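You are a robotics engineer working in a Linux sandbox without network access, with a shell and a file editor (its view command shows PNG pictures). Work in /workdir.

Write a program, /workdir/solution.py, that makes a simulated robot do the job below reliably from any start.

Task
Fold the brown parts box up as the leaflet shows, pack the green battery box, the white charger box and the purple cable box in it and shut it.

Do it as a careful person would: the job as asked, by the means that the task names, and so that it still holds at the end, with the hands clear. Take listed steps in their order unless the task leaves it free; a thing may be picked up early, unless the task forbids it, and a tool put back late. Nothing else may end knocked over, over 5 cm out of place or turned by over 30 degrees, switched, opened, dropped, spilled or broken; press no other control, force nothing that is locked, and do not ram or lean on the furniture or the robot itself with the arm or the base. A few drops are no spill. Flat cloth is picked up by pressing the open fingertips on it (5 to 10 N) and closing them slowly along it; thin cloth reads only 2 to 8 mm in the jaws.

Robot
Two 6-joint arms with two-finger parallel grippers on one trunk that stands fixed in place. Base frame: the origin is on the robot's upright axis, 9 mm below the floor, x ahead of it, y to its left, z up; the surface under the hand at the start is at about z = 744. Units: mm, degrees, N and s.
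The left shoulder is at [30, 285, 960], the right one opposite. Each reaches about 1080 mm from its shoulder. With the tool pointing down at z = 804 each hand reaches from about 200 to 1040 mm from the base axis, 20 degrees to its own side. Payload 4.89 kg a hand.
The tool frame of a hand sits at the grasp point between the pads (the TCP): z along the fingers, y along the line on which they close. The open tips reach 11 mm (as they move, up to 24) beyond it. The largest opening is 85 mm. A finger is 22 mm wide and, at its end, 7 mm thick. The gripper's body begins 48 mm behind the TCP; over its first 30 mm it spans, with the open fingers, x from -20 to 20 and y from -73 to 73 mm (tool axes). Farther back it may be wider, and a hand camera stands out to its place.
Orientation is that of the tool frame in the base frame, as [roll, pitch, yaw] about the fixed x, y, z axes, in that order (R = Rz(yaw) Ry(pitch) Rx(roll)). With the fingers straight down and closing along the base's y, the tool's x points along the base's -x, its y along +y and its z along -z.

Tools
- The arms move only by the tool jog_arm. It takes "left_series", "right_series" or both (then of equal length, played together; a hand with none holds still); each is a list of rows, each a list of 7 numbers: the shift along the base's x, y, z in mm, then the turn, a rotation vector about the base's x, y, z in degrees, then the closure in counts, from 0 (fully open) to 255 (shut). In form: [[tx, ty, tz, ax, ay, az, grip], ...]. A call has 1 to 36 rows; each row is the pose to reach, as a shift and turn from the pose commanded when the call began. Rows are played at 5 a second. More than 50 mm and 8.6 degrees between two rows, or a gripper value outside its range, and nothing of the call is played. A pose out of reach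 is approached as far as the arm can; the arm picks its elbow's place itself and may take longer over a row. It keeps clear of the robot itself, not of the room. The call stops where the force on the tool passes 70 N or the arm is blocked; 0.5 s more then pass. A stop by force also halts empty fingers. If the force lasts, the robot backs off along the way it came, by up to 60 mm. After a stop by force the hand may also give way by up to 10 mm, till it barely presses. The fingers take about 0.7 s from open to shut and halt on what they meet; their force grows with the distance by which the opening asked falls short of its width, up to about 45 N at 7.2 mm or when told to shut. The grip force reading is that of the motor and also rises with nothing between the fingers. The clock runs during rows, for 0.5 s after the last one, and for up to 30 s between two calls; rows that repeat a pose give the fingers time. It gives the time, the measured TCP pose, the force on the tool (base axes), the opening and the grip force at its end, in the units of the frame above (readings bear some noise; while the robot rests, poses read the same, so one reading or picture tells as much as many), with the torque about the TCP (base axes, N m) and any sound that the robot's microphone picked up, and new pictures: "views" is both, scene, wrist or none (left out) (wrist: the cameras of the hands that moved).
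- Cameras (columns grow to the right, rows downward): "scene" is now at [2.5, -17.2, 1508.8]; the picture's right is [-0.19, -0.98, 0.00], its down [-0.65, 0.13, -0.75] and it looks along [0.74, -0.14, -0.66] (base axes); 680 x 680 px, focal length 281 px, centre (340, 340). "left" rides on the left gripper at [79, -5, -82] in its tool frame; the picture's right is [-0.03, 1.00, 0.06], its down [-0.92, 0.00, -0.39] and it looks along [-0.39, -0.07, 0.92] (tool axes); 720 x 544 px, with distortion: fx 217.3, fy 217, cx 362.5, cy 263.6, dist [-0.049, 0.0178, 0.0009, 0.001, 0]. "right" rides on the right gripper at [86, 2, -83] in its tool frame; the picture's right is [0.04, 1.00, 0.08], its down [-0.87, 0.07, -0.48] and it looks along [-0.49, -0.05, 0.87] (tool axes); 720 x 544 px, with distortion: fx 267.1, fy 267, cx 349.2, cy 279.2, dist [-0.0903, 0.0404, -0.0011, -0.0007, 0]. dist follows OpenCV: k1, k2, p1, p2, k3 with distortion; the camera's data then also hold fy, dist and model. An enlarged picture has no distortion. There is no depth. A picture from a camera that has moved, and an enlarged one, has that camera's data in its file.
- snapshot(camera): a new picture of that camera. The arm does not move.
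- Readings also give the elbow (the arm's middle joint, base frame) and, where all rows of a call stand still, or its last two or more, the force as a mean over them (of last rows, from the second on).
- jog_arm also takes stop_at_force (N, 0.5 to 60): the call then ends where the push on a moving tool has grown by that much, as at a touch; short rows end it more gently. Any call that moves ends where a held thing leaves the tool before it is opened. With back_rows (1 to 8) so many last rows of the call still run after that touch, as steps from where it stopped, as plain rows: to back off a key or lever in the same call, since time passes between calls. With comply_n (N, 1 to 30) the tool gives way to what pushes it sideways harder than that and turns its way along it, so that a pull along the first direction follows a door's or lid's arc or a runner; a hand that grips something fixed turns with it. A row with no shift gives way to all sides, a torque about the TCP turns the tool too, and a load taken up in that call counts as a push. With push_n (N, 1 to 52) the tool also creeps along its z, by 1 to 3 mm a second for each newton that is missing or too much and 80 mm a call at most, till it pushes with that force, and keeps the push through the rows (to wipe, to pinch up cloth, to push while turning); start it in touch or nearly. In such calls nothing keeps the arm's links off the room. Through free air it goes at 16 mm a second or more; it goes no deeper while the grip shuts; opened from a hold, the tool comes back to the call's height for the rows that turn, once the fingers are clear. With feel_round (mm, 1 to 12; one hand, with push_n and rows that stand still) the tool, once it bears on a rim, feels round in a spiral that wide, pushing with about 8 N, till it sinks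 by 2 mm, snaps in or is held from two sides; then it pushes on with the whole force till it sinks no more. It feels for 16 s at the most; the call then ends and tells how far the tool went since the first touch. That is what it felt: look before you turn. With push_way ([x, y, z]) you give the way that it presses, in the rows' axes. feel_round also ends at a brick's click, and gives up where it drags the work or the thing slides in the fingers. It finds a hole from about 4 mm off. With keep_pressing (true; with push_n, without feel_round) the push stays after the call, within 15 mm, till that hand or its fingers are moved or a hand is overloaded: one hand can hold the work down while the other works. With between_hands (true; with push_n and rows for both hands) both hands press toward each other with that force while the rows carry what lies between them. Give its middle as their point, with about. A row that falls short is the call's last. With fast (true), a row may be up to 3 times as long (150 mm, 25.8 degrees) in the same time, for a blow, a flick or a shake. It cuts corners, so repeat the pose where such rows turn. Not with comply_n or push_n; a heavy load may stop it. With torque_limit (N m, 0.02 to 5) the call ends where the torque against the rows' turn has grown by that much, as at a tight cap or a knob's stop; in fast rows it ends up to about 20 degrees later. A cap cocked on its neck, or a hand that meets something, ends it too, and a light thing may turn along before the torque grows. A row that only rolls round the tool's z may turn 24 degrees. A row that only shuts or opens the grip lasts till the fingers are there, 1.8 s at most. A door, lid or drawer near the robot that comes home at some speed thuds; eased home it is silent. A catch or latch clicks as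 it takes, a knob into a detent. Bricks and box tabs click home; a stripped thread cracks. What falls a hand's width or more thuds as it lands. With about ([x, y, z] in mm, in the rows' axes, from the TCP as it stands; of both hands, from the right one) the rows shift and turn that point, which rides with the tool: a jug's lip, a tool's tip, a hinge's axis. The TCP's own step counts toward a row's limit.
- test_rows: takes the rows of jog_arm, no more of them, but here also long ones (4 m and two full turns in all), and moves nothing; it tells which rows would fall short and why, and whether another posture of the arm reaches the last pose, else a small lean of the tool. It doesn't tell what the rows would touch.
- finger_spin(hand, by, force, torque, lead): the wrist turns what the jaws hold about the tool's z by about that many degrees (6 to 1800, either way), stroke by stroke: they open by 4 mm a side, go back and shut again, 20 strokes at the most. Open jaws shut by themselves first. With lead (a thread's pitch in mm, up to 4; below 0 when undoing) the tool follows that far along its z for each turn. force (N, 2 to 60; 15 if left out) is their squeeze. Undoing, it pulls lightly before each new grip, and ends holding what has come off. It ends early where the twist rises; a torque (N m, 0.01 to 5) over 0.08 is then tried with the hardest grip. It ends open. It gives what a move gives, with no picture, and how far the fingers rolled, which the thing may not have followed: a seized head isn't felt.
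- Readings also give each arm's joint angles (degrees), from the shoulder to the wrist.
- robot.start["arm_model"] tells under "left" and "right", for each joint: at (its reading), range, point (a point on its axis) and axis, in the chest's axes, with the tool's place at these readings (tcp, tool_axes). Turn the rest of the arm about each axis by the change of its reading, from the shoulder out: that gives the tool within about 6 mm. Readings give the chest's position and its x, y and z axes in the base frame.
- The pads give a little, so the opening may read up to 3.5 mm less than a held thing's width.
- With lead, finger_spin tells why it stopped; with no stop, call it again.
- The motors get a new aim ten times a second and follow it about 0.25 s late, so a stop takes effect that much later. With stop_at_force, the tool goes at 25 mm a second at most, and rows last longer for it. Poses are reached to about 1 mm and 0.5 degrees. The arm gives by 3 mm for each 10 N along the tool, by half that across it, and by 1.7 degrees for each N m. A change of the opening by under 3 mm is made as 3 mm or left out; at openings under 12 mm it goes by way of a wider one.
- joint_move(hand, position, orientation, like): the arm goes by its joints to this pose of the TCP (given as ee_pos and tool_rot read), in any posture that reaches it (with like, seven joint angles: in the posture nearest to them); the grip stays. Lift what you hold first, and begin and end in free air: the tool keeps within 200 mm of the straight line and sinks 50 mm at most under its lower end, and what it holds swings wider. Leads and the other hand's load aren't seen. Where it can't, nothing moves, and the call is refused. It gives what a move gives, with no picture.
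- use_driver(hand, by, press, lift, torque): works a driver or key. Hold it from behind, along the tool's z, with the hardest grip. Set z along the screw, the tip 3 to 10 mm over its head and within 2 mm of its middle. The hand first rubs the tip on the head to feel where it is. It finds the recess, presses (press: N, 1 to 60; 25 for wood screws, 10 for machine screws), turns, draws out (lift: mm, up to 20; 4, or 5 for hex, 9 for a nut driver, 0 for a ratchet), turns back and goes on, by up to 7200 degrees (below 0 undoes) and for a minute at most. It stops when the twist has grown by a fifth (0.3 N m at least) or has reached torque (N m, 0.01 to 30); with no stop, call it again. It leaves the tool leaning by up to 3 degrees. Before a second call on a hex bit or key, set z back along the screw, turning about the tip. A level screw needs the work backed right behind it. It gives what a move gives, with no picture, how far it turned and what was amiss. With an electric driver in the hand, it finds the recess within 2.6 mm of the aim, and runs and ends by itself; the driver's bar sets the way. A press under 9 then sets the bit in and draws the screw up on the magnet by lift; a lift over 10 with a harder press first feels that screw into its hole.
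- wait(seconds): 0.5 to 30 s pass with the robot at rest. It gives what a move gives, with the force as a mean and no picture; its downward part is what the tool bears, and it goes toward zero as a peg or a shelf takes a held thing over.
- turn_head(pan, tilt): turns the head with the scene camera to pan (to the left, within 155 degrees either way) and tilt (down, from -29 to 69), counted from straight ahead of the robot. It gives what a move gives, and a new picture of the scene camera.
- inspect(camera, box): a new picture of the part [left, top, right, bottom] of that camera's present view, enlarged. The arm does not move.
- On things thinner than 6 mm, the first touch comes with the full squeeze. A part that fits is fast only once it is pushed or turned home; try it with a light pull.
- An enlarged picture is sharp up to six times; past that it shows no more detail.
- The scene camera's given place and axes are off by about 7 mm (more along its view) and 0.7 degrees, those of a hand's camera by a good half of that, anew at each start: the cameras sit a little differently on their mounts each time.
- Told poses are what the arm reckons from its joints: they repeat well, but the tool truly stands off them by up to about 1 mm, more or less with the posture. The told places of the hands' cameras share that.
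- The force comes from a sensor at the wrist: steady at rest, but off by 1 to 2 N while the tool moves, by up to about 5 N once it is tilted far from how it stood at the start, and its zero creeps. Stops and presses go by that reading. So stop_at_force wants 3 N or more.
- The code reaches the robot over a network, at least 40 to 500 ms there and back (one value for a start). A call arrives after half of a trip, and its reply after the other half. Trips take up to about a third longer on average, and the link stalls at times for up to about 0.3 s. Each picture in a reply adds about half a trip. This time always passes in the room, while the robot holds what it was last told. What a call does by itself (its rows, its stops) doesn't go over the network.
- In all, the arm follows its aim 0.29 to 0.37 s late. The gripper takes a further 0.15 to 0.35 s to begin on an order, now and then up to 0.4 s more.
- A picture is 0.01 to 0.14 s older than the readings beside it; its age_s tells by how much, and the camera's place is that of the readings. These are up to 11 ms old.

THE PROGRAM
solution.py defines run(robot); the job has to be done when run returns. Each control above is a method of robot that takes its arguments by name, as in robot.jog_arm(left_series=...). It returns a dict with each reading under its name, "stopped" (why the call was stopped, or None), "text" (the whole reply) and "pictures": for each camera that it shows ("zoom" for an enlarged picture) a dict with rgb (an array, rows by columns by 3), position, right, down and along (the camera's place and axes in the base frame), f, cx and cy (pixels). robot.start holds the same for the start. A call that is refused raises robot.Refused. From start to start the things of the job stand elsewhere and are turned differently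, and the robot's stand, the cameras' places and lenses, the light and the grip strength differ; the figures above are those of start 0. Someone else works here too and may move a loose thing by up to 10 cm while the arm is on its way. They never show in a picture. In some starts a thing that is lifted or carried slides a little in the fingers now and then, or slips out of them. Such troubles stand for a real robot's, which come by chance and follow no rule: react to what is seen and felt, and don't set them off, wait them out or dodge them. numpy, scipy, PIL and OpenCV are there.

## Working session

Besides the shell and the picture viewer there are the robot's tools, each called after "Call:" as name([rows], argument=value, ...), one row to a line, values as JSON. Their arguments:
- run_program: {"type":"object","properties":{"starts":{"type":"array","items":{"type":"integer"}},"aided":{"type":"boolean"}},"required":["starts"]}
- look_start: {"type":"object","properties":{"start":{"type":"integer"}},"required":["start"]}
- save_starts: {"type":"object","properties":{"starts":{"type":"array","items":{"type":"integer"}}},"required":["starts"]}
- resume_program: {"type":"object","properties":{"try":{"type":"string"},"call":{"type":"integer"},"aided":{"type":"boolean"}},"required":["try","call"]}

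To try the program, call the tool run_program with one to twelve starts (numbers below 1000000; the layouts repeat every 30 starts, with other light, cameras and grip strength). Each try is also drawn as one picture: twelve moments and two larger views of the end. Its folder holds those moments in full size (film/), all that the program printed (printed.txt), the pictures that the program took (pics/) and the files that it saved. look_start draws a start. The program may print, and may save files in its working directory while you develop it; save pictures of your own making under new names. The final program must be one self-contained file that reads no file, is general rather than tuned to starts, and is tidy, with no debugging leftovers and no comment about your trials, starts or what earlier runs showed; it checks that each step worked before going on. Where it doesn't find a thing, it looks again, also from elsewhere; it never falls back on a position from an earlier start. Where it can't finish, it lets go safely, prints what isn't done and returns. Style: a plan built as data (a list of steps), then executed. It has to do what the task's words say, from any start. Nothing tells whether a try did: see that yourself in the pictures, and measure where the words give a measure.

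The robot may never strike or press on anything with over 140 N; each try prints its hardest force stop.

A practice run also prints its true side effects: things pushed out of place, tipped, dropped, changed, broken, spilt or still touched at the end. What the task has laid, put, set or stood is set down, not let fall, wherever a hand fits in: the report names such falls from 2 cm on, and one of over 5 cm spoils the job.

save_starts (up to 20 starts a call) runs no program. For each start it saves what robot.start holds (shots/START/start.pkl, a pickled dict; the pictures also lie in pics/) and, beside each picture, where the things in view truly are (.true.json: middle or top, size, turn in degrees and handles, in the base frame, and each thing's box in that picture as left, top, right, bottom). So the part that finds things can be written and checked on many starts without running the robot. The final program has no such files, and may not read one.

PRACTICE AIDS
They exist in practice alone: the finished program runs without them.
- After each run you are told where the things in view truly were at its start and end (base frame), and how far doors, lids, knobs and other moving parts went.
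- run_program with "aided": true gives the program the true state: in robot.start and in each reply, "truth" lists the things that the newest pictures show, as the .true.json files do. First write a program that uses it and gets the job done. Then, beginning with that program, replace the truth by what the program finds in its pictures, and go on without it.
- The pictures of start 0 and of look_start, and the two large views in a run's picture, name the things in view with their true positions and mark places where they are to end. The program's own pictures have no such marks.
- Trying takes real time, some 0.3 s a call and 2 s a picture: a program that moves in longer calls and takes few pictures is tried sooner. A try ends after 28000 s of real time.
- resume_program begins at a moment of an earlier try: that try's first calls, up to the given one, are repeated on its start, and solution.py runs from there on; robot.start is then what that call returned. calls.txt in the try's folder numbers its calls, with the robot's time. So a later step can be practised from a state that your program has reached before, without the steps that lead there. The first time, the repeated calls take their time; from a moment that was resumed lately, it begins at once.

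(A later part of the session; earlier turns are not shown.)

Call:
run_program(starts=[212,184,187,188,189,193,194,197,208,206])

```text
start 212: the program ran to its end; ended at 906 s after 438 calls; force stops 0; side effects: none; picture: runs/057_start212/film.png
truly, at the start (base frame, mm): brown parts box middle [820.0, 94.0, 744.0], turned 153.0 degrees; green battery box middle [1077.0, -461.0, 750.0], turned 130.0 degrees; brown parts box inside top [820.0, 93.0, 745.0], turned 153.0 degrees; white charger box middle [832.0, -312.0, 755.0], turned 4.0 degrees; purple cable box middle [915.0, 362.0, 752.0], turned 51.0 degrees; brown parts box lid flap middle [682.0, -179.0, 744.0], turned to 0.0 degrees (shut 90.0, open 0.0); brown parts box right lid wing middle [620.0, -42.0, 744.0], turned to 0.0 degrees (shut 90.0, open 0.0); brown parts box lid middle [727.0, -92.0, 744.0], turned to -0.0 degrees (shut 90.0, open 0.0); brown parts box right front ear middle [755.0, 246.0, 744.0], turned to -0.0 degrees (shut 90.0, open 0.0); brown parts box right side middle [707.0, 151.0, 744.0], turned to 0.0 degrees (shut 90.0, open 0.0); brown parts box left lid wing middle [830.0, -148.0, 744.0], turned to 0.0 degrees (shut 90.0, open 0.0); brown parts box right back ear middle [660.0, 57.0, 744.0], turned to 0.0 degrees (shut 90.0, open 0.0); brown parts box back wall middle [773.0, -1.0, 744.0], turned to -0.0 degrees (shut 90.0, open 0.0); brown parts box front wall middle [868.0, 188.0, 744.0], turned to -0.0 degrees (shut 90.0, open 0.0); brown parts box wall top middle [881.0, 213.0, 744.0], turned to -0.0 degrees (shut 90.0, open 0.0); brown parts box inner wall middle [893.0, 238.0, 744.0], turned to -0.0 degrees (shut 90.0, open 0.0)
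truly, at the end (base frame, mm): brown parts box wall top middle [739.0, 338.0, 796.0], turned to 90.4 degrees (shut 90.0, open 0.0); brown parts box front wall middle [739.0, 341.0, 770.0], turned to 89.5 degrees (shut 90.0, open 0.0); brown parts box inner wall middle [739.0, 335.0, 770.0], turned to 88.8 degrees (shut 90.0, open 0.0); brown parts box lid flap middle [740.0, 332.0, 770.0], turned to 86.4 degrees (shut 90.0, open 0.0); brown parts box right side middle [648.0, 249.0, 770.0], turned to 89.8 degrees (shut 90.0, open 0.0); brown parts box right lid wing middle [652.0, 247.0, 773.0], turned to 90.1 degrees (shut 90.0, open 0.0); brown parts box right back ear middle [686.0, 175.0, 769.0], turned to 89.5 degrees (shut 90.0, open 0.0); brown parts box lid middle [749.0, 256.0, 794.0], turned to 93.5 degrees (shut 90.0, open 0.0); brown parts box back wall middle [759.0, 181.0, 770.0], turned to 87.8 degrees (shut 90.0, open 0.0); brown parts box left side middle [849.0, 274.0, 770.0], turned to 89.4 degrees (shut 90.0, open 0.0)
truly, parts that move: brown parts box lid flap turns from 90 (shut) to 0 (open) degrees: 0 at the start, 0 to 96.8 on the way, 86.4 at the end; brown parts box right lid wing turns from 90 (shut) to 0 (open) degrees: 0 at the start, 0 to 172 on the way, 90.1 at the end; brown parts box lid turns from 90 (shut) to 0 (open) degrees: -0 at the start, -1.8 to 93.5 on the way, 93.5 at the end; brown parts box right front ear turns from 90 (shut) to 0 (open) degrees: -0 at the start, -20.7 to 141.9 on the way, 89.6 at the end; brown parts box right side turns from 90 (shut) to 0 (open) degrees: 0 at the start, 0 to 147.4 on the way, 89.8 at the end; brown parts box left lid wing turns from 90 (shut) to 0 (open) degrees: 0 at the start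, 0 to 171.9 on the way, 92.1 at the end; brown parts box right back ear turns from 90 (shut) to 0 (open) degrees: 0 at the start, -20.7 to 171.6 on the way, 89.5 at the end; brown parts box back wall turns from 90 (shut) to 0 (open) degrees: -0 at the start, -0.2 to 90.5 on the way, 87.8 at the end
The carton is folded, packed and shut.

start 184: the program ran to its end; ended at 854 s after 450 calls; force stops 0; side effects: none; picture: runs/057_start184/film.png
truly, at the start (base frame, mm): brown parts box middle [787.0, -104.0, 742.0], turned -145.0 degrees; green battery box middle [820.0, 207.0, 749.0], turned 153.0 degrees; brown parts box inside top [788.0, -105.0, 743.0], turned -145.0 degrees; white charger box middle [710.0, -389.0, 754.0], turned 6.0 degrees; purple cable box middle [746.0, -630.0, 749.0], turned -78.0 degrees; brown parts box inner wall middle [695.0, 29.0, 742.0], turned to -0.0 degrees (shut 90.0, open 0.0); brown parts box wall top middle [711.0, 6.0, 742.0], turned to -0.0 degrees (shut 90.0, open 0.0); brown parts box right front ear middle [622.0, -88.0, 742.0], turned to -0.0 degrees (shut 90.0, open 0.0); brown parts box front wall middle [727.0, -17.0, 742.0], turned to -0.0 degrees (shut 90.0, open 0.0); brown parts box left front ear middle [831.0, 55.0, 742.0], turned to -0.0 degrees (shut 90.0, open 0.0); brown parts box right side middle [682.0, -176.0, 742.0], turned to 0.0 degrees (shut 90.0, open 0.0); brown parts box right back ear middle [742.0, -263.0, 742.0], turned to 0.0 degrees (shut 90.0, open 0.0); brown parts box left side middle [892.0, -32.0, 742.0], turned to 0.0 degrees (shut 90.0, open 0.0); brown parts box right lid wing middle [810.0, -345.0, 742.0], turned to 0.0 degrees (shut 90.0, open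 0.0)
truly, at the end (base frame, mm): brown parts box middle [768.0, 77.0, 742.0], turned -180.0 degrees; brown parts box wall top middle [768.0, 154.0, 794.0], turned to 88.8 degrees (shut 90.0, open 0.0); brown parts box front wall middle [768.0, 156.0, 768.0], turned to 89.5 degrees (shut 90.0, open 0.0); brown parts box inner wall middle [768.0, 151.0, 768.0], turned to 90.4 degrees (shut 90.0, open 0.0); brown parts box lid flap middle [768.0, 148.0, 769.0], turned to 88.0 degrees (shut 90.0, open 0.0); brown parts box right back ear middle [695.0, -1.0, 768.0], turned to 90.4 degrees (shut 90.0, open 0.0); brown parts box right lid wing middle [670.0, 75.0, 772.0], turned to 89.9 degrees (shut 90.0, open 0.0); brown parts box right side middle [667.0, 76.0, 768.0], turned to 89.3 degrees (shut 90.0, open 0.0); brown parts box lid middle [768.0, 72.0, 792.0], turned to 92.0 degrees (shut 90.0, open 0.0); brown parts box back wall middle [768.0, -4.0, 768.0], turned to 89.0 degrees (shut 90.0, open 0.0); brown parts box left side middle [869.0, 77.0, 768.0], turned to 89.3 degrees (shut 90.0, open 0.0)
truly, parts that move: brown parts box inner wall turns from 90 (shut) to 0 (open) degrees: -0 at the start, -0 to 107.4 on the way, 90.4 at the end; brown parts box wall top turns from 90 (shut) to 0 (open) degrees: -0 at the start, -0 to 112.7 on the way, 88.8 at the end; brown parts box right front ear turns from 90 (shut) to 0 (open) degrees: -0 at the start, -21.7 to 139.7 on the way, 89.6 at the end; brown parts box front wall turns from 90 (shut) to 0 (open) degrees: -0 at the start, -0 to 94.8 on the way, 89.5 at the end; brown parts box left front ear turns from 90 (shut) to 0 (open) degrees: -0 at the start, -27.6 to 138.8 on the way, 89.6 at the end; brown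 parts box right side turns from 90 (shut) to 0 (open) degrees: 0 at the start, 0 to 147.8 on the way, 89.3 at the end; brown parts box right back ear turns from 90 (shut) to 0 (open) degrees: 0 at the start, -21.7 to 170.8 on the way, 90.4 at the end; brown parts box left side turns from 90 (shut) to 0 (open) degrees: 0 at the start, 0 to 150.2 on the way, 89.3 at the end
The carton is folded, packed and shut.

start 187: the program ran to its end; ended at 716 s after 427 calls; force stops 0; side effects: none; picture: runs/057_start187/film.png
truly, at the start (base frame, mm): brown parts box middle [778.0, -72.0, 744.0], turned 171.0 degrees; green battery box middle [812.0, -423.0, 753.0], turned 112.0 degrees; brown parts box inside top [778.0, -73.0, 745.0], turned 171.0 degrees; white charger box middle [975.0, -323.0, 754.0], turned 15.0 degrees; purple cable box middle [914.0, 242.0, 752.0], turned -160.0 degrees; brown parts box right front ear middle [670.0, 54.0, 744.0], turned to -0.0 degrees (shut 90.0, open 0.0); brown parts box right side middle [653.0, -51.0, 744.0], turned to -0.0 degrees (shut 90.0, open 0.0); brown parts box right lid wing middle [628.0, -261.0, 744.0], turned to 0.0 degrees (shut 90.0, open 0.0); brown parts box lid flap middle [730.0, -373.0, 744.0], turned to -0.0 degrees (shut 90.0, open 0.0); brown parts box inner wall middle [804.0, 88.0, 744.0], turned to -0.0 degrees (shut 90.0, open 0.0); brown parts box wall top middle [800.0, 61.0, 744.0], turned to -0.0 degrees (shut 90.0, open 0.0); brown parts box lid middle [745.0, -277.0, 744.0], turned to 0.0 degrees (shut 90.0, open 0.0); brown parts box front wall middle [795.0, 33.0, 744.0], turned to -0.0 degrees (shut 90.0, open 0.0); brown parts box right back ear middle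 [636.0, -155.0, 744.0], turned to 0.0 degrees (shut 90.0, open 0.0); brown parts box back wall middle [761.0, -176.0, 744.0], turned to -0.0 degrees (shut 90.0, open 0.0); brown parts box left lid wing middle [861.0, -299.0, 744.0], turned to 0.0 degrees (shut 90.0, open 0.0)
truly, at the end (base frame, mm): brown parts box wall top middle [731.0, 196.0, 796.0], turned to 89.0 degrees (shut 90.0, open 0.0); brown parts box front wall middle [731.0, 198.0, 770.0], turned to 89.5 degrees (shut 90.0, open 0.0); brown parts box inner wall middle [732.0, 193.0, 771.0], turned to 90.2 degrees (shut 90.0, open 0.0); brown parts box lid flap middle [732.0, 189.0, 770.0], turned to 86.8 degrees (shut 90.0, open 0.0); brown parts box right back ear middle [672.0, 35.0, 770.0], turned to 89.5 degrees (shut 90.0, open 0.0); brown parts box right side middle [637.0, 109.0, 770.0], turned to 89.4 degrees (shut 90.0, open 0.0); brown parts box right lid wing middle [641.0, 108.0, 774.0], turned to 89.4 degrees (shut 90.0, open 0.0); brown parts box lid middle [739.0, 113.0, 794.0], turned to 93.1 degrees (shut 90.0, open 0.0); brown parts box back wall middle [745.0, 38.0, 770.0], turned to 88.2 degrees (shut 90.0, open 0.0); brown parts box left side middle [839.0, 127.0, 770.0], turned to 89.4 degrees (shut 90.0, open 0.0)
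truly, parts that move: brown parts box right front ear turns from 90 (shut) to 0 (open) degrees: -0 at the start, -22.1 to 140.3 on the way, 89.6 at the end; brown parts box right side turns from 90 (shut) to 0 (open) degrees: -0 at the start, -0 to 148 on the way, 89.4 at the end; brown parts box right lid wing turns from 90 (shut) to 0 (open) degrees: 0 at the start, 0 to 167.5 on the way, 89.4 at the end; brown parts box lid flap turns from 90 (shut) to 0 (open) degrees: -0 at the start, -0 to 96.9 on the way, 86.8 at the end; brown parts box inner wall turns from 90 (shut) to 0 (open) degrees: -0 at the start, -0 to 97 on the way, 90.2 at the end; brown parts box wall top turns from 90 (shut) to 0 (open) degrees: -0 at the start, -0 to 115.3 on the way, 89 at the end; brown parts box lid turns from 90 (shut) to 0 (open) degrees: 0 at the start, -1.9 to 93.1 on the way, 93.1 at the end; brown parts box front wall turns from 90 (shut) to 0 (open) degrees: -0 at the start, -0 to 95.9 on the way, 89.5 at the end
pack the green battery box: it slipped out of the fingers
The carton is folded, packed and shut.

start 188: the program ran to its end; ended at 639 s after 385 calls; force stops 0; side effects: none; picture: runs/057_start188/film.png
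truly, at the start (base frame, mm): brown parts box middle [804.0, -107.0, 731.0], turned 158.0 degrees; green battery box middle [800.0, 236.0, 739.0], turned 4.0 degrees; brown parts box inside top [804.0, -108.0, 732.0], turned 158.0 degrees; white charger box middle [841.0, -463.0, 742.0], turned 92.0 degrees; purple cable box middle [891.0, -636.0, 739.0], turned -13.0 degrees; brown parts box lid flap middle [689.0, -390.0, 731.0], turned to 0.0 degrees (shut 90.0, open 0.0); brown parts box right lid wing middle [615.0, -258.0, 731.0], turned to 0.0 degrees (shut 90.0, open 0.0); brown parts box lid middle [726.0, -300.0, 731.0], turned to -0.0 degrees (shut 90.0, open 0.0); brown parts box left lid wing middle [834.0, -347.0, 731.0], turned to 0.0 degrees (shut 90.0, open 0.0); brown parts box right back ear middle [647.0, -157.0, 731.0], turned to 0.0 degrees (shut 90.0, open 0.0); brown parts box back wall middle [765.0, -205.0, 731.0], turned to -0.0 degrees (shut 90.0, open 0.0); brown parts box right front ear middle [727.0, 39.0, 731.0], turned to -0.0 degrees (shut 90.0, open 0.0); brown parts box right side middle [687.0, -59.0, 731.0], turned to 0.0 degrees (shut 90.0, open 0.0); brown parts box left back ear middle [882.0, -252.0, 731.0], turned to 0.0 degrees (shut 90.0, open 0.0)
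truly, at the end (base frame, mm): brown parts box wall top middle [801.0, 187.0, 783.0], turned to 89.4 degrees (shut 90.0, open 0.0); brown parts box front wall middle [801.0, 190.0, 757.0], turned to 89.5 degrees (shut 90.0, open 0.0); brown parts box inner wall middle [801.0, 185.0, 758.0], turned to 89.8 degrees (shut 90.0, open 0.0); brown parts box lid flap middle [801.0, 181.0, 756.0], turned to 85.7 degrees (shut 90.0, open 0.0); brown parts box right side middle [702.0, 108.0, 757.0], turned to 89.7 degrees (shut 90.0, open 0.0); brown parts box right lid wing middle [705.0, 105.0, 760.0], turned to 89.7 degrees (shut 90.0, open 0.0); brown parts box right back ear middle [731.0, 31.0, 757.0], turned to 89.5 degrees (shut 90.0, open 0.0); brown parts box lid middle [803.0, 104.0, 781.0], turned to 94.2 degrees (shut 90.0, open 0.0); brown parts box back wall middle [805.0, 29.0, 757.0], turned to 87.8 degrees (shut 90.0, open 0.0); brown parts box left side middle [904.0, 112.0, 757.0], turned to 89.5 degrees (shut 90.0, open 0.0); alcohol spray bottle middle [1069.0, 319.0, 834.0], turned -140.0 degrees
truly, parts that move: brown parts box lid flap turns from 90 (shut) to 0 (open) degrees: 0 at the start, 0 to 97.9 on the way, 85.7 at the end; brown parts box right lid wing turns from 90 (shut) to 0 (open) degrees: 0 at the start, 0 to 168.9 on the way, 89.7 at the end; brown parts box lid turns from 90 (shut) to 0 (open) degrees: -0 at the start, -2 to 94.2 on the way, 94.2 at the end; brown parts box left lid wing turns from 90 (shut) to 0 (open) degrees: 0 at the start, 0 to 170.6 on the way, 92.8 at the end; brown parts box right back ear turns from 90 (shut) to 0 (open) degrees: 0 at the start, -17.4 to 172 on the way, 89.5 at the end; brown parts box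 back wall turns from 90 (shut) to 0 (open) degrees: -0 at the start, -0.1 to 90.5 on the way, 87.8 at the end; brown parts box right front ear turns from 90 (shut) to 0 (open) degrees: -0 at the start, -17.5 to 141.3 on the way, 89.6 at the end; brown parts box right side turns from 90 (shut) to 0 (open) degrees: 0 at the start, 0 to 146 on the way, 89.7 at the end
The carton is folded, packed and shut.

start 189: the program ran to its end; ended at 723 s after 408 calls; force stops 0; side effects: none; picture: runs/057_start189/film.png
truly, at the start (base frame, mm): brown parts box middle [846.0, -173.0, 728.0], turned 161.0 degrees; green battery box middle [885.0, 150.0, 736.0], turned -101.0 degrees; brown parts box inside top [846.0, -174.0, 729.0], turned 161.0 degrees; white charger box middle [971.0, -508.0, 740.0], turned -154.0 degrees; purple cable box middle [642.0, -519.0, 737.0], turned 75.0 degrees; brown parts box right lid wing middle [665.0, -333.0, 728.0], turned to 0.0 degrees (shut 90.0, open 0.0); brown parts box right front ear middle [762.0, -30.0, 728.0], turned to -0.0 degrees (shut 90.0, open 0.0); brown parts box lid flap middle [745.0, -461.0, 728.0], turned to 0.0 degrees (shut 90.0, open 0.0); brown parts box right back ear middle [692.0, -230.0, 728.0], turned to 0.0 degrees (shut 90.0, open 0.0); brown parts box right side middle [726.0, -131.0, 728.0], turned to 0.0 degrees (shut 90.0, open 0.0); brown parts box lid middle [778.0, -369.0, 728.0], turned to 0.0 degrees (shut 90.0, open 0.0); brown parts box inner wall middle [900.0, -20.0, 728.0], turned to -0.0 degrees (shut 90.0, open 0.0); brown parts box wall top middle [890.0, -46.0, 728.0], turned to -0.0 degrees (shut 90.0, open 0.0); brown parts box front wall middle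 [881.0, -73.0, 728.0], turned to -0.0 degrees (shut 90.0, open 0.0); brown parts box back wall middle [811.0, -272.0, 728.0], turned to -0.0 degrees (shut 90.0, open 0.0)
truly, at the end (base frame, mm): brown parts box middle [733.0, 123.0, 728.0], turned -178.0 degrees; brown parts box wall top middle [730.0, 201.0, 781.0], turned to 88.9 degrees (shut 90.0, open 0.0); brown parts box front wall middle [730.0, 203.0, 755.0], turned to 89.5 degrees (shut 90.0, open 0.0); brown parts box inner wall middle [730.0, 198.0, 755.0], turned to 90.3 degrees (shut 90.0, open 0.0); brown parts box lid flap middle [730.0, 195.0, 755.0], turned to 86.3 degrees (shut 90.0, open 0.0); brown parts box right side middle [632.0, 120.0, 755.0], turned to 89.4 degrees (shut 90.0, open 0.0); brown parts box right lid wing middle [635.0, 117.0, 758.0], turned to 89.6 degrees (shut 90.0, open 0.0); brown parts box right back ear middle [662.0, 43.0, 755.0], turned to 89.6 degrees (shut 90.0, open 0.0); brown parts box lid middle [733.0, 118.0, 779.0], turned to 93.6 degrees (shut 90.0, open 0.0); brown parts box back wall middle [736.0, 43.0, 755.0], turned to 87.8 degrees (shut 90.0, open 0.0); brown parts box left side middle [834.0, 127.0, 755.0], turned to 89.4 degrees (shut 90.0, open 0.0)
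truly, parts that move: brown parts box right lid wing turns from 90 (shut) to 0 (open) degrees: 0 at the start, 0 to 170.7 on the way, 89.6 at the end; brown parts box right front ear turns from 90 (shut) to 0 (open) degrees: -0 at the start, -21.4 to 139.1 on the way, 89.6 at the end; brown parts box lid flap turns from 90 (shut) to 0 (open) degrees: 0 at the start, 0 to 97.7 on the way, 86.3 at the end; brown parts box right back ear turns from 90 (shut) to 0 (open) degrees: 0 at the start, -21.4 to 168.3 on the way, 89.6 at the end; brown parts box right side turns from 90 (shut) to 0 (open) degrees: 0 at the start, 0 to 147.7 on the way, 89.4 at the end; brown parts box lid turns from 90 (shut) to 0 (open) degrees: 0 at the start, -2 to 93.6 on the way, 93.6 at the end; brown parts box inner wall turns from 90 (shut) to 0 (open) degrees: -0 at the start, -0 to 106.5 on the way, 90.3 at the end; brown parts box wall top turns from 90 (shut) to 0 (open) degrees: -0 at the start, -0 to 115.1 on the way, 88.9 at the end
The carton is folded, packed and shut.

start 193: the program ran to its end; ended at 671 s after 401 calls; force stops 0; side effects: none; picture: runs/057_start193/film.png
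truly, at the start (base frame, mm): brown parts box middle [821.0, -135.0, 734.0], turned 21.0 degrees; green battery box middle [809.0, -559.0, 742.0], turned 58.0 degrees; brown parts box inside top [821.0, -134.0, 735.0], turned 21.0 degrees; white charger box middle [852.0, -408.0, 744.0], turned 133.0 degrees; purple cable box middle [827.0, 275.0, 742.0], turned 94.0 degrees; brown parts box lid flap middle [711.0, 150.0, 734.0], turned to 0.0 degrees (shut 90.0, open 0.0); brown parts box left lid wing middle [635.0, 20.0, 734.0], turned to 0.0 degrees (shut 90.0, open 0.0); brown parts box left front ear middle [742.0, -280.0, 734.0], turned to -0.0 degrees (shut 90.0, open 0.0); brown parts box lid middle [747.0, 59.0, 734.0], turned to 0.0 degrees (shut 90.0, open 0.0); brown parts box left back ear middle [665.0, -83.0, 734.0], turned to 0.0 degrees (shut 90.0, open 0.0); brown parts box left side middle [703.0, -181.0, 734.0], turned to 0.0 degrees (shut 90.0, open 0.0); brown parts box inner wall middle [880.0, -286.0, 734.0], turned to -0.0 degrees (shut 90.0, open 0.0); brown parts box right lid wing middle [855.0, 105.0, 734.0], turned to 0.0 degrees (shut 90.0, open 0.0); brown parts box back wall middle [783.0, -36.0, 734.0], turned to -0.0 degrees (shut 90.0, open 0.0); brown parts box wall top middle [870.0, -260.0, 734.0], turned to -0.0 degrees (shut 90.0, open 0.0); brown parts box front wall middle [860.0, -234.0, 734.0], turned to -0.0 degrees (shut 90.0, open 0.0)
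truly, at the end (base frame, mm): brown parts box wall top middle [727.0, -182.0, 786.0], turned to 88.8 degrees (shut 90.0, open 0.0); brown parts box front wall middle [727.0, -184.0, 760.0], turned to 89.5 degrees (shut 90.0, open 0.0); brown parts box inner wall middle [728.0, -179.0, 761.0], turned to 90.4 degrees (shut 90.0, open 0.0); brown parts box lid flap middle [728.0, -175.0, 761.0], turned to 86.6 degrees (shut 90.0, open 0.0); brown parts box left lid wing middle [643.0, -88.0, 764.0], turned to 89.8 degrees (shut 90.0, open 0.0); brown parts box left side middle [639.0, -90.0, 760.0], turned to 89.5 degrees (shut 90.0, open 0.0); brown parts box left back ear middle [678.0, -17.0, 760.0], turned to 89.5 degrees (shut 90.0, open 0.0); brown parts box lid middle [740.0, -99.0, 785.0], turned to 93.3 degrees (shut 90.0, open 0.0); brown parts box back wall middle [751.0, -25.0, 760.0], turned to 87.8 degrees (shut 90.0, open 0.0); brown parts box right side middle [839.0, -120.0, 760.0], turned to 89.4 degrees (shut 90.0, open 0.0)
truly, parts that move: brown parts box lid flap turns from 90 (shut) to 0 (open) degrees: 0 at the start, 0 to 99.7 on the way, 86.6 at the end; brown parts box left lid wing turns from 90 (shut) to 0 (open) degrees: 0 at the start, 0 to 165.4 on the way, 89.8 at the end; brown parts box left front ear turns from 90 (shut) to 0 (open) degrees: -0 at the start, -19.3 to 138.9 on the way, 89.6 at the end; brown parts box lid turns from 90 (shut) to 0 (open) degrees: 0 at the start, -2 to 93.3 on the way, 93.3 at the end; brown parts box left back ear turns from 90 (shut) to 0 (open) degrees: 0 at the start, -19.3 to 171.3 on the way, 89.5 at the end; brown parts box left side turns from 90 (shut) to 0 (open) degrees: 0 at the start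, 0 to 146.8 on the way, 89.5 at the end; brown parts box inner wall turns from 90 (shut) to 0 (open) degrees: -0 at the start, -0 to 106.2 on the way, 90.4 at the end; brown parts box right lid wing turns from 90 (shut) to 0 (open) degrees: 0 at the start, 0 to 170.8 on the way, 92.8 at the end
The carton is folded, packed and shut.

start 194: the program ran to its end; ended at 647 s after 372 calls; force stops 0; side effects: none; picture: runs/057_start194/film.png
truly, at the start (base frame, mm): brown parts box middle [780.0, 16.0, 738.0], turned -155.0 degrees; green battery box middle [794.0, -425.0, 746.0], turned -151.0 degrees; brown parts box inside top [780.0, 15.0, 739.0], turned -155.0 degrees; white charger box middle [938.0, -344.0, 749.0], turned 139.0 degrees; purple cable box middle [708.0, 353.0, 747.0], turned -27.0 degrees; brown parts box inner wall middle [712.0, 163.0, 738.0], turned to -0.0 degrees (shut 90.0, open 0.0); brown parts box wall top middle [723.0, 137.0, 738.0], turned to -0.0 degrees (shut 90.0, open 0.0); brown parts box front wall middle [735.0, 112.0, 738.0], turned to -0.0 degrees (shut 90.0, open 0.0); brown parts box right front ear middle [620.0, 59.0, 738.0], turned to -0.0 degrees (shut 90.0, open 0.0); brown parts box right lid wing middle [762.0, -226.0, 738.0], turned to 0.0 degrees (shut 90.0, open 0.0); brown parts box left front ear middle [850.0, 166.0, 738.0], turned to -0.0 degrees (shut 90.0, open 0.0); brown parts box right back ear middle [709.0, -133.0, 738.0], turned to 0.0 degrees (shut 90.0, open 0.0); brown parts box right side middle [665.0, -38.0, 738.0], turned to 0.0 degrees (shut 90.0, open 0.0); brown parts box left side middle [895.0, 69.0, 738.0], turned to 0.0 degrees (shut 90.0, open 0.0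); brown parts box lid middle [867.0, -173.0, 738.0], turned to 0.0 degrees (shut 90.0, open 0.0); alcohol spray bottle middle [911.0, 506.0, 841.0], turned 161.0 degrees
truly, at the end (base frame, mm): brown parts box wall top middle [729.0, 201.0, 790.0], turned to 88.6 degrees (shut 90.0, open 0.0); brown parts box front wall middle [729.0, 204.0, 764.0], turned to 89.5 degrees (shut 90.0, open 0.0); brown parts box inner wall middle [730.0, 199.0, 765.0], turned to 90.6 degrees (shut 90.0, open 0.0); brown parts box lid flap middle [731.0, 195.0, 765.0], turned to 86.6 degrees (shut 90.0, open 0.0); brown parts box right lid wing middle [646.0, 107.0, 768.0], turned to 90.1 degrees (shut 90.0, open 0.0); brown parts box right side middle [642.0, 108.0, 764.0], turned to 89.4 degrees (shut 90.0, open 0.0); brown parts box lid middle [743.0, 119.0, 789.0], turned to 93.3 degrees (shut 90.0, open 0.0); brown parts box back wall middle [755.0, 45.0, 764.0], turned to 87.8 degrees (shut 90.0, open 0.0); brown parts box left side middle [842.0, 142.0, 764.0], turned to 89.4 degrees (shut 90.0, open 0.0); alcohol spray bottle middle [911.0, 506.0, 841.0], turned 161.0 degrees
truly, parts that move: brown parts box inner wall turns from 90 (shut) to 0 (open) degrees: -0 at the start, -0 to 106.2 on the way, 90.6 at the end; brown parts box wall top turns from 90 (shut) to 0 (open) degrees: -0 at the start, -0 to 113.6 on the way, 88.6 at the end; brown parts box front wall turns from 90 (shut) to 0 (open) degrees: -0 at the start, -0 to 95.2 on the way, 89.5 at the end; brown parts box right front ear turns from 90 (shut) to 0 (open) degrees: -0 at the start, -19.7 to 141.4 on the way, 89.6 at the end; brown parts box right lid wing turns from 90 (shut) to 0 (open) degrees: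 0 at the start, 0 to 166.1 on the way, 90.1 at the end; brown parts box left front ear turns from 90 (shut) to 0 (open) degrees: -0 at the start, -26.8 to 137.5 on the way, 89.6 at the end; brown parts box right back ear turns from 90 (shut) to 0 (open) degrees: 0 at the start, -19.7 to 172 on the way, 89.6 at the end; brown parts box right side turns from 90 (shut) to 0 (open) degrees: 0 at the start, 0 to 146.9 on the way, 89.4 at the end
The carton is folded, packed and shut.

start 197: the program ran to its end; ended at 690 s after 411 calls; force stops 0; side effects: none; picture: runs/057_start197/film.png
truly, at the start (base frame, mm): brown parts box middle [818.0, 33.0, 734.0], turned 169.0 degrees; green battery box middle [787.0, 293.0, 741.0], turned 98.0 degrees; brown parts box inside top [818.0, 32.0, 735.0], turned 169.0 degrees; white charger box middle [697.0, -475.0, 746.0], turned -175.0 degrees; purple cable box middle [755.0, -436.0, 742.0], turned -178.0 degrees; brown parts box right front ear middle [713.0, 161.0, 734.0], turned to -0.0 degrees (shut 90.0, open 0.0); brown parts box right side middle [693.0, 56.0, 734.0], turned to 0.0 degrees (shut 90.0, open 0.0); brown parts box front wall middle [837.0, 137.0, 734.0], turned to -0.0 degrees (shut 90.0, open 0.0); brown parts box wall top middle [843.0, 165.0, 734.0], turned to -0.0 degrees (shut 90.0, open 0.0); brown parts box right back ear middle [674.0, -47.0, 734.0], turned to 0.0 degrees (shut 90.0, open 0.0); brown parts box inner wall middle [848.0, 192.0, 734.0], turned to -0.0 degrees (shut 90.0, open 0.0); brown parts box right lid wing middle [663.0, -153.0, 734.0], turned to 0.0 degrees (shut 90.0, open 0.0); brown parts box back wall middle [798.0, -71.0, 734.0],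 turned to -0.0 degrees (shut 90.0, open 0.0); brown parts box lid flap middle [761.0, -268.0, 734.0], turned to 0.0 degrees (shut 90.0, open 0.0); brown parts box lid middle [779.0, -171.0, 734.0], turned to 0.0 degrees (shut 90.0, open 0.0); brown parts box left front ear middle [962.0, 114.0, 734.0], turned to -0.0 degrees (shut 90.0, open 0.0)
truly, at the end (base frame, mm): brown parts box wall top middle [726.0, 175.0, 786.0], turned to 88.7 degrees (shut 90.0, open 0.0); brown parts box front wall middle [726.0, 177.0, 760.0], turned to 89.5 degrees (shut 90.0, open 0.0); brown parts box inner wall middle [726.0, 172.0, 761.0], turned to 90.5 degrees (shut 90.0, open 0.0); brown parts box lid flap middle [726.0, 169.0, 761.0], turned to 87.8 degrees (shut 90.0, open 0.0); brown parts box right lid wing middle [632.0, 92.0, 764.0], turned to 90.3 degrees (shut 90.0, open 0.0); brown parts box right side middle [628.0, 93.0, 760.0], turned to 89.3 degrees (shut 90.0, open 0.0); brown parts box lid middle [730.0, 93.0, 785.0], turned to 92.3 degrees (shut 90.0, open 0.0); brown parts box back wall middle [733.0, 17.0, 760.0], turned to 88.7 degrees (shut 90.0, open 0.0); brown parts box left side middle [831.0, 102.0, 760.0], turned to 89.3 degrees (shut 90.0, open 0.0)
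truly, parts that move: brown parts box right front ear turns from 90 (shut) to 0 (open) degrees: -0 at the start, -19.8 to 139.2 on the way, 89.6 at the end; brown parts box right side turns from 90 (shut) to 0 (open) degrees: 0 at the start, 0 to 147 on the way, 89.3 at the end; brown parts box front wall turns from 90 (shut) to 0 (open) degrees: -0 at the start, -0 to 93.9 on the way, 89.5 at the end; brown parts box wall top turns from 90 (shut) to 0 (open) degrees: -0 at the start, -0 to 111.8 on the way, 88.7 at the end; brown parts box right back ear turns from 90 (shut) to 0 (open) degrees: 0 at the start, -19.8 to 169.4 on the way, 89.5 at the end; brown parts box inner wall turns from 90 (shut) to 0 (open) degrees: -0 at the start, -0 to 106 on the way, 90.5 at the end; brown parts box right lid wing turns from 90 (shut) to 0 (open) degrees: 0 at the start, 0 to 168.2 on the way, 90.3 at the end; brown parts box back wall turns from 90 (shut) to 0 (open) degrees: -0 at the start, -0.1 to 90.5 on the way, 88.7 at the end
pack the white charger box: the jaws did not meet the white charger box
The carton is folded, packed and shut.

start 208: the program ran to its end; ended at 728 s after 376 calls; force stops 0; side effects: none; picture: runs/057_start208/film.png
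truly, at the start (base frame, mm): brown parts box middle [758.0, 49.0, 731.0], turned 179.0 degrees; green battery box middle [787.0, 334.0, 739.0], turned 11.0 degrees; brown parts box inside top [758.0, 48.0, 732.0], turned 179.0 degrees; white charger box middle [681.0, -449.0, 741.0], turned 109.0 degrees; purple cable box middle [773.0, -392.0, 739.0], turned -149.0 degrees; brown parts box lid flap middle [751.0, -257.0, 731.0], turned to 0.0 degrees (shut 90.0, open 0.0); brown parts box right lid wing middle [635.0, -159.0, 731.0], turned to 0.0 degrees (shut 90.0, open 0.0); brown parts box lid middle [753.0, -159.0, 731.0], turned to 0.0 degrees (shut 90.0, open 0.0); brown parts box right front ear middle [634.0, 159.0, 731.0], turned to -0.0 degrees (shut 90.0, open 0.0); brown parts box right side middle [631.0, 52.0, 731.0], turned to 0.0 degrees (shut 90.0, open 0.0); brown parts box left lid wing middle [871.0, -165.0, 731.0], turned to 0.0 degrees (shut 90.0, open 0.0); brown parts box right back ear middle [629.0, -53.0, 731.0], turned to 0.0 degrees (shut 90.0, open 0.0); brown parts box front wall middle [761.0, 155.0, 731.0], turned to -0.0 degrees (shut 90.0, open 0.0); brown parts box wall top middle [762.0, 183.0, 731.0], turned to -0.0 degrees (shut 90.0, open 0.0); brown parts box back wall middle [756.0, -57.0, 731.0], turned to -0.0 degrees (shut 90.0, open 0.0); brown parts box inner wall middle [762.0, 211.0, 731.0], turned to -0.0 degrees (shut 90.0, open 0.0)
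truly, at the end (base frame, mm): brown parts box wall top middle [678.0, 183.0, 783.0], turned to 88.4 degrees (shut 90.0, open 0.0); brown parts box front wall middle [677.0, 185.0, 757.0], turned to 89.5 degrees (shut 90.0, open 0.0); brown parts box inner wall middle [678.0, 180.0, 758.0], turned to 90.9 degrees (shut 90.0, open 0.0); brown parts box lid flap middle [679.0, 177.0, 758.0], turned to 86.4 degrees (shut 90.0, open 0.0); brown parts box right side middle [590.0, 91.0, 757.0], turned to 89.4 degrees (shut 90.0, open 0.0); brown parts box right lid wing middle [594.0, 89.0, 761.0], turned to 90.0 degrees (shut 90.0, open 0.0); brown parts box right back ear middle [629.0, 19.0, 757.0], turned to 89.6 degrees (shut 90.0, open 0.0); brown parts box lid middle [691.0, 101.0, 782.0], turned to 93.5 degrees (shut 90.0, open 0.0); brown parts box back wall middle [702.0, 27.0, 757.0], turned to 87.8 degrees (shut 90.0, open 0.0); brown parts box left side middle [790.0, 122.0, 757.0], turned to 89.4 degrees (shut 90.0, open 0.0)
truly, parts that move: brown parts box lid flap turns from 90 (shut) to 0 (open) degrees: 0 at the start, 0 to 99.4 on the way, 86.4 at the end; brown parts box right lid wing turns from 90 (shut) to 0 (open) degrees: 0 at the start, 0 to 166.5 on the way, 90 at the end; brown parts box lid turns from 90 (shut) to 0 (open) degrees: 0 at the start, -2 to 93.5 on the way, 93.5 at the end; brown parts box right front ear turns from 90 (shut) to 0 (open) degrees: -0 at the start, -20 to 139.8 on the way, 89.6 at the end; brown parts box right side turns from 90 (shut) to 0 (open) degrees: 0 at the start, 0 to 147.1 on the way, 89.4 at the end; brown parts box left lid wing turns from 90 (shut) to 0 (open) degrees: 0 at the start, 0 to 170.6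 on the way, 90.9 at the end; brown parts box right back ear turns from 90 (shut) to 0 (open) degrees: 0 at the start, -20 to 170 on the way, 89.6 at the end; brown parts box front wall turns from 90 (shut) to 0 (open) degrees: -0 at the start, -0 to 94.8 on the way, 89.5 at the end
The carton is folded, packed and shut.

start 206: the program ran to its end; ended at 766 s after 385 calls; force stops 0; side effects: order does not stay where it was left; picture: runs/057_start206/film.png
truly, at the start (base frame, mm): brown parts box middle [580.0, 494.0, 742.0], turned -123.0 degrees; green battery box middle [984.0, 190.0, 749.0], turned -98.0 degrees; brown parts box inside top [581.0, 493.0, 743.0], turned -123.0 degrees; white charger box middle [711.0, 199.0, 754.0], turned -164.0 degrees; purple cable box middle [505.0, 732.0, 750.0], turned 120.0 degrees; brown parts box wall top middle [467.0, 567.0, 742.0], turned to -0.0 degrees (shut 90.0, open 0.0); brown parts box inner wall middle [444.0, 582.0, 742.0], turned to -0.0 degrees (shut 90.0, open 0.0); brown parts box front wall middle [491.0, 551.0, 742.0], turned to -0.0 degrees (shut 90.0, open 0.0); brown parts box right front ear middle [422.0, 445.0, 742.0], turned to -0.0 degrees (shut 90.0, open 0.0); brown parts box right side middle [511.0, 387.0, 742.0], turned to 0.0 degrees (shut 90.0, open 0.0); brown parts box left front ear middle [559.0, 658.0, 742.0], turned to -0.0 degrees (shut 90.0, open 0.0); brown parts box left side middle [649.0, 600.0, 742.0], turned to 0.0 degrees (shut 90.0, open 0.0); brown parts box right back ear middle [599.0, 330.0, 742.0], turned to 0.0 degrees (shut 90.0, open 0.0); brown parts box right lid wing middle [693.0, 280.0, 742.0], turned to 0.0 degrees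 (shut 90.0, open 0.0); brown parts box back wall middle [669.0, 436.0, 742.0], turned to -0.0 degrees (shut 90.0, open 0.0)
truly, at the end (base frame, mm): brown parts box middle [86.0, 360.0, 87.0], turned 145.0 degrees; green battery box middle [405.0, 802.0, 749.0], turned -51.0 degrees; brown parts box inside top [86.0, 360.0, 86.0], turned 145.0 degrees; white charger box middle [372.0, 625.0, 754.0], turned -141.0 degrees; purple cable box middle [505.0, 732.0, 750.0], turned 120.0 degrees; alcohol spray bottle middle [453.0, 981.0, 845.0], turned -121.0 degrees; leaflet middle [919.0, 620.0, 874.0], turned -53.0 degrees
truly, parts that move: brown parts box wall top turns from 90 (shut) to 0 (open) degrees: -0 at the start, -0 to 111.2 on the way, 58.6 at the end; brown parts box inner wall turns from 90 (shut) to 0 (open) degrees: -0 at the start, -0 to 10.1 on the way, 0.8 at the end; brown parts box front wall turns from 90 (shut) to 0 (open) degrees: -0 at the start, -0 to 93.1 on the way, 46.6 at the end; brown parts box right front ear turns from 90 (shut) to 0 (open) degrees: -0 at the start, -18.4 to 138.5 on the way, 72.7 at the end; brown parts box right side turns from 90 (shut) to 0 (open) degrees: 0 at the start, 0 to 146.4 on the way, 71.6 at the end; brown parts box left front ear turns from 90 (shut) to 0 (open) degrees: -0 at the start, -27.5 to 136.6 on the way, 71.6 at the end; brown parts box left side turns from 90 (shut) to 0 (open) degrees: 0 at the start, 0 to 150.2 on the way, 63.6 at the end; brown parts box right back ear turns from 90 (shut) to 0 (open) degrees: 0 at the start, -18.3 to 0 on the way, -5.5 at the end
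roll the inner wall over the ears: the carton does not look as it should
roll the inner wall over the ears: the carton does not look as it should
roll the inner wall over the ears: the carton does not look as it should
roll the inner wall over the ears: the carton does not look as it should
roll the inner wall over the ears: the carton does not look as it should
roll the inner wall over the ears: the carton does not look as it should
Not done: roll the inner wall over the ears; press its tabs home till they click; turn the near back ear in; turn the far back ear in; choose a place for the lid; clear the way there; slide the carton there; fold the back wall up; fold the far wing; fold the flap; fold the near wing; stand the carton on the bench; pack the green battery box; pack the white charger box; pack the purple cable box; see that all three lie in the carton; shut the lid with its wings and flap inside
```

```bash
cd /workdir && md5sum solution.py && wc solution.py && ls runs/057_start206 && cat runs/057_start206/printed.txt | tail -40 && wc -l runs/057_start206/calls.txt && ls runs/057_start206/pics | tail -30
```

```text
b6ecbbdc1b1705065f60700e46d54a43  solution.py
  2078  12438 103719 solution.py
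calls.txt
film
film.png
pics
printed.txt
solution.py
roll the inner wall over the ears: the carton does not look as it should
roll the inner wall over the ears: the carton does not look as it should
roll the inner wall over the ears: the carton does not look as it should
roll the inner wall over the ears: the carton does not look as it should
roll the inner wall over the ears: the carton does not look as it should
roll the inner wall over the ears: the carton does not look as it should
Not done: roll the inner wall over the ears; press its tabs home till they click; turn the near back ear in; turn the far back ear in; choose a place for the lid; clear the way there; slide the carton there; fold the back wall up; fold the far wing; fold the flap; fold the near wing; stand the carton on the bench; pack the green battery box; pack the white charger box; pack the purple cable box; see that all three lie in the carton; shut the lid with its wings and flap inside
385 runs/057_start206/calls.txt
406_zoom.json
406_zoom.png
407_left.json
407_left.png
408_right.json
408_right.png
410_zoom.json
410_zoom.png
411_left.json
411_left.png
412_right.json
412_right.png
417_zoom.json
417_zoom.png
418_left.json
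418_left.png
419_right.json
419_right.png
422_zoom.json
422_zoom.png
423_left.json
423_left.png
424_right.json
424_right.png
429_zoom.json
429_zoom.png
430_left.json
430_left.png
431_right.json
431_right.png
```

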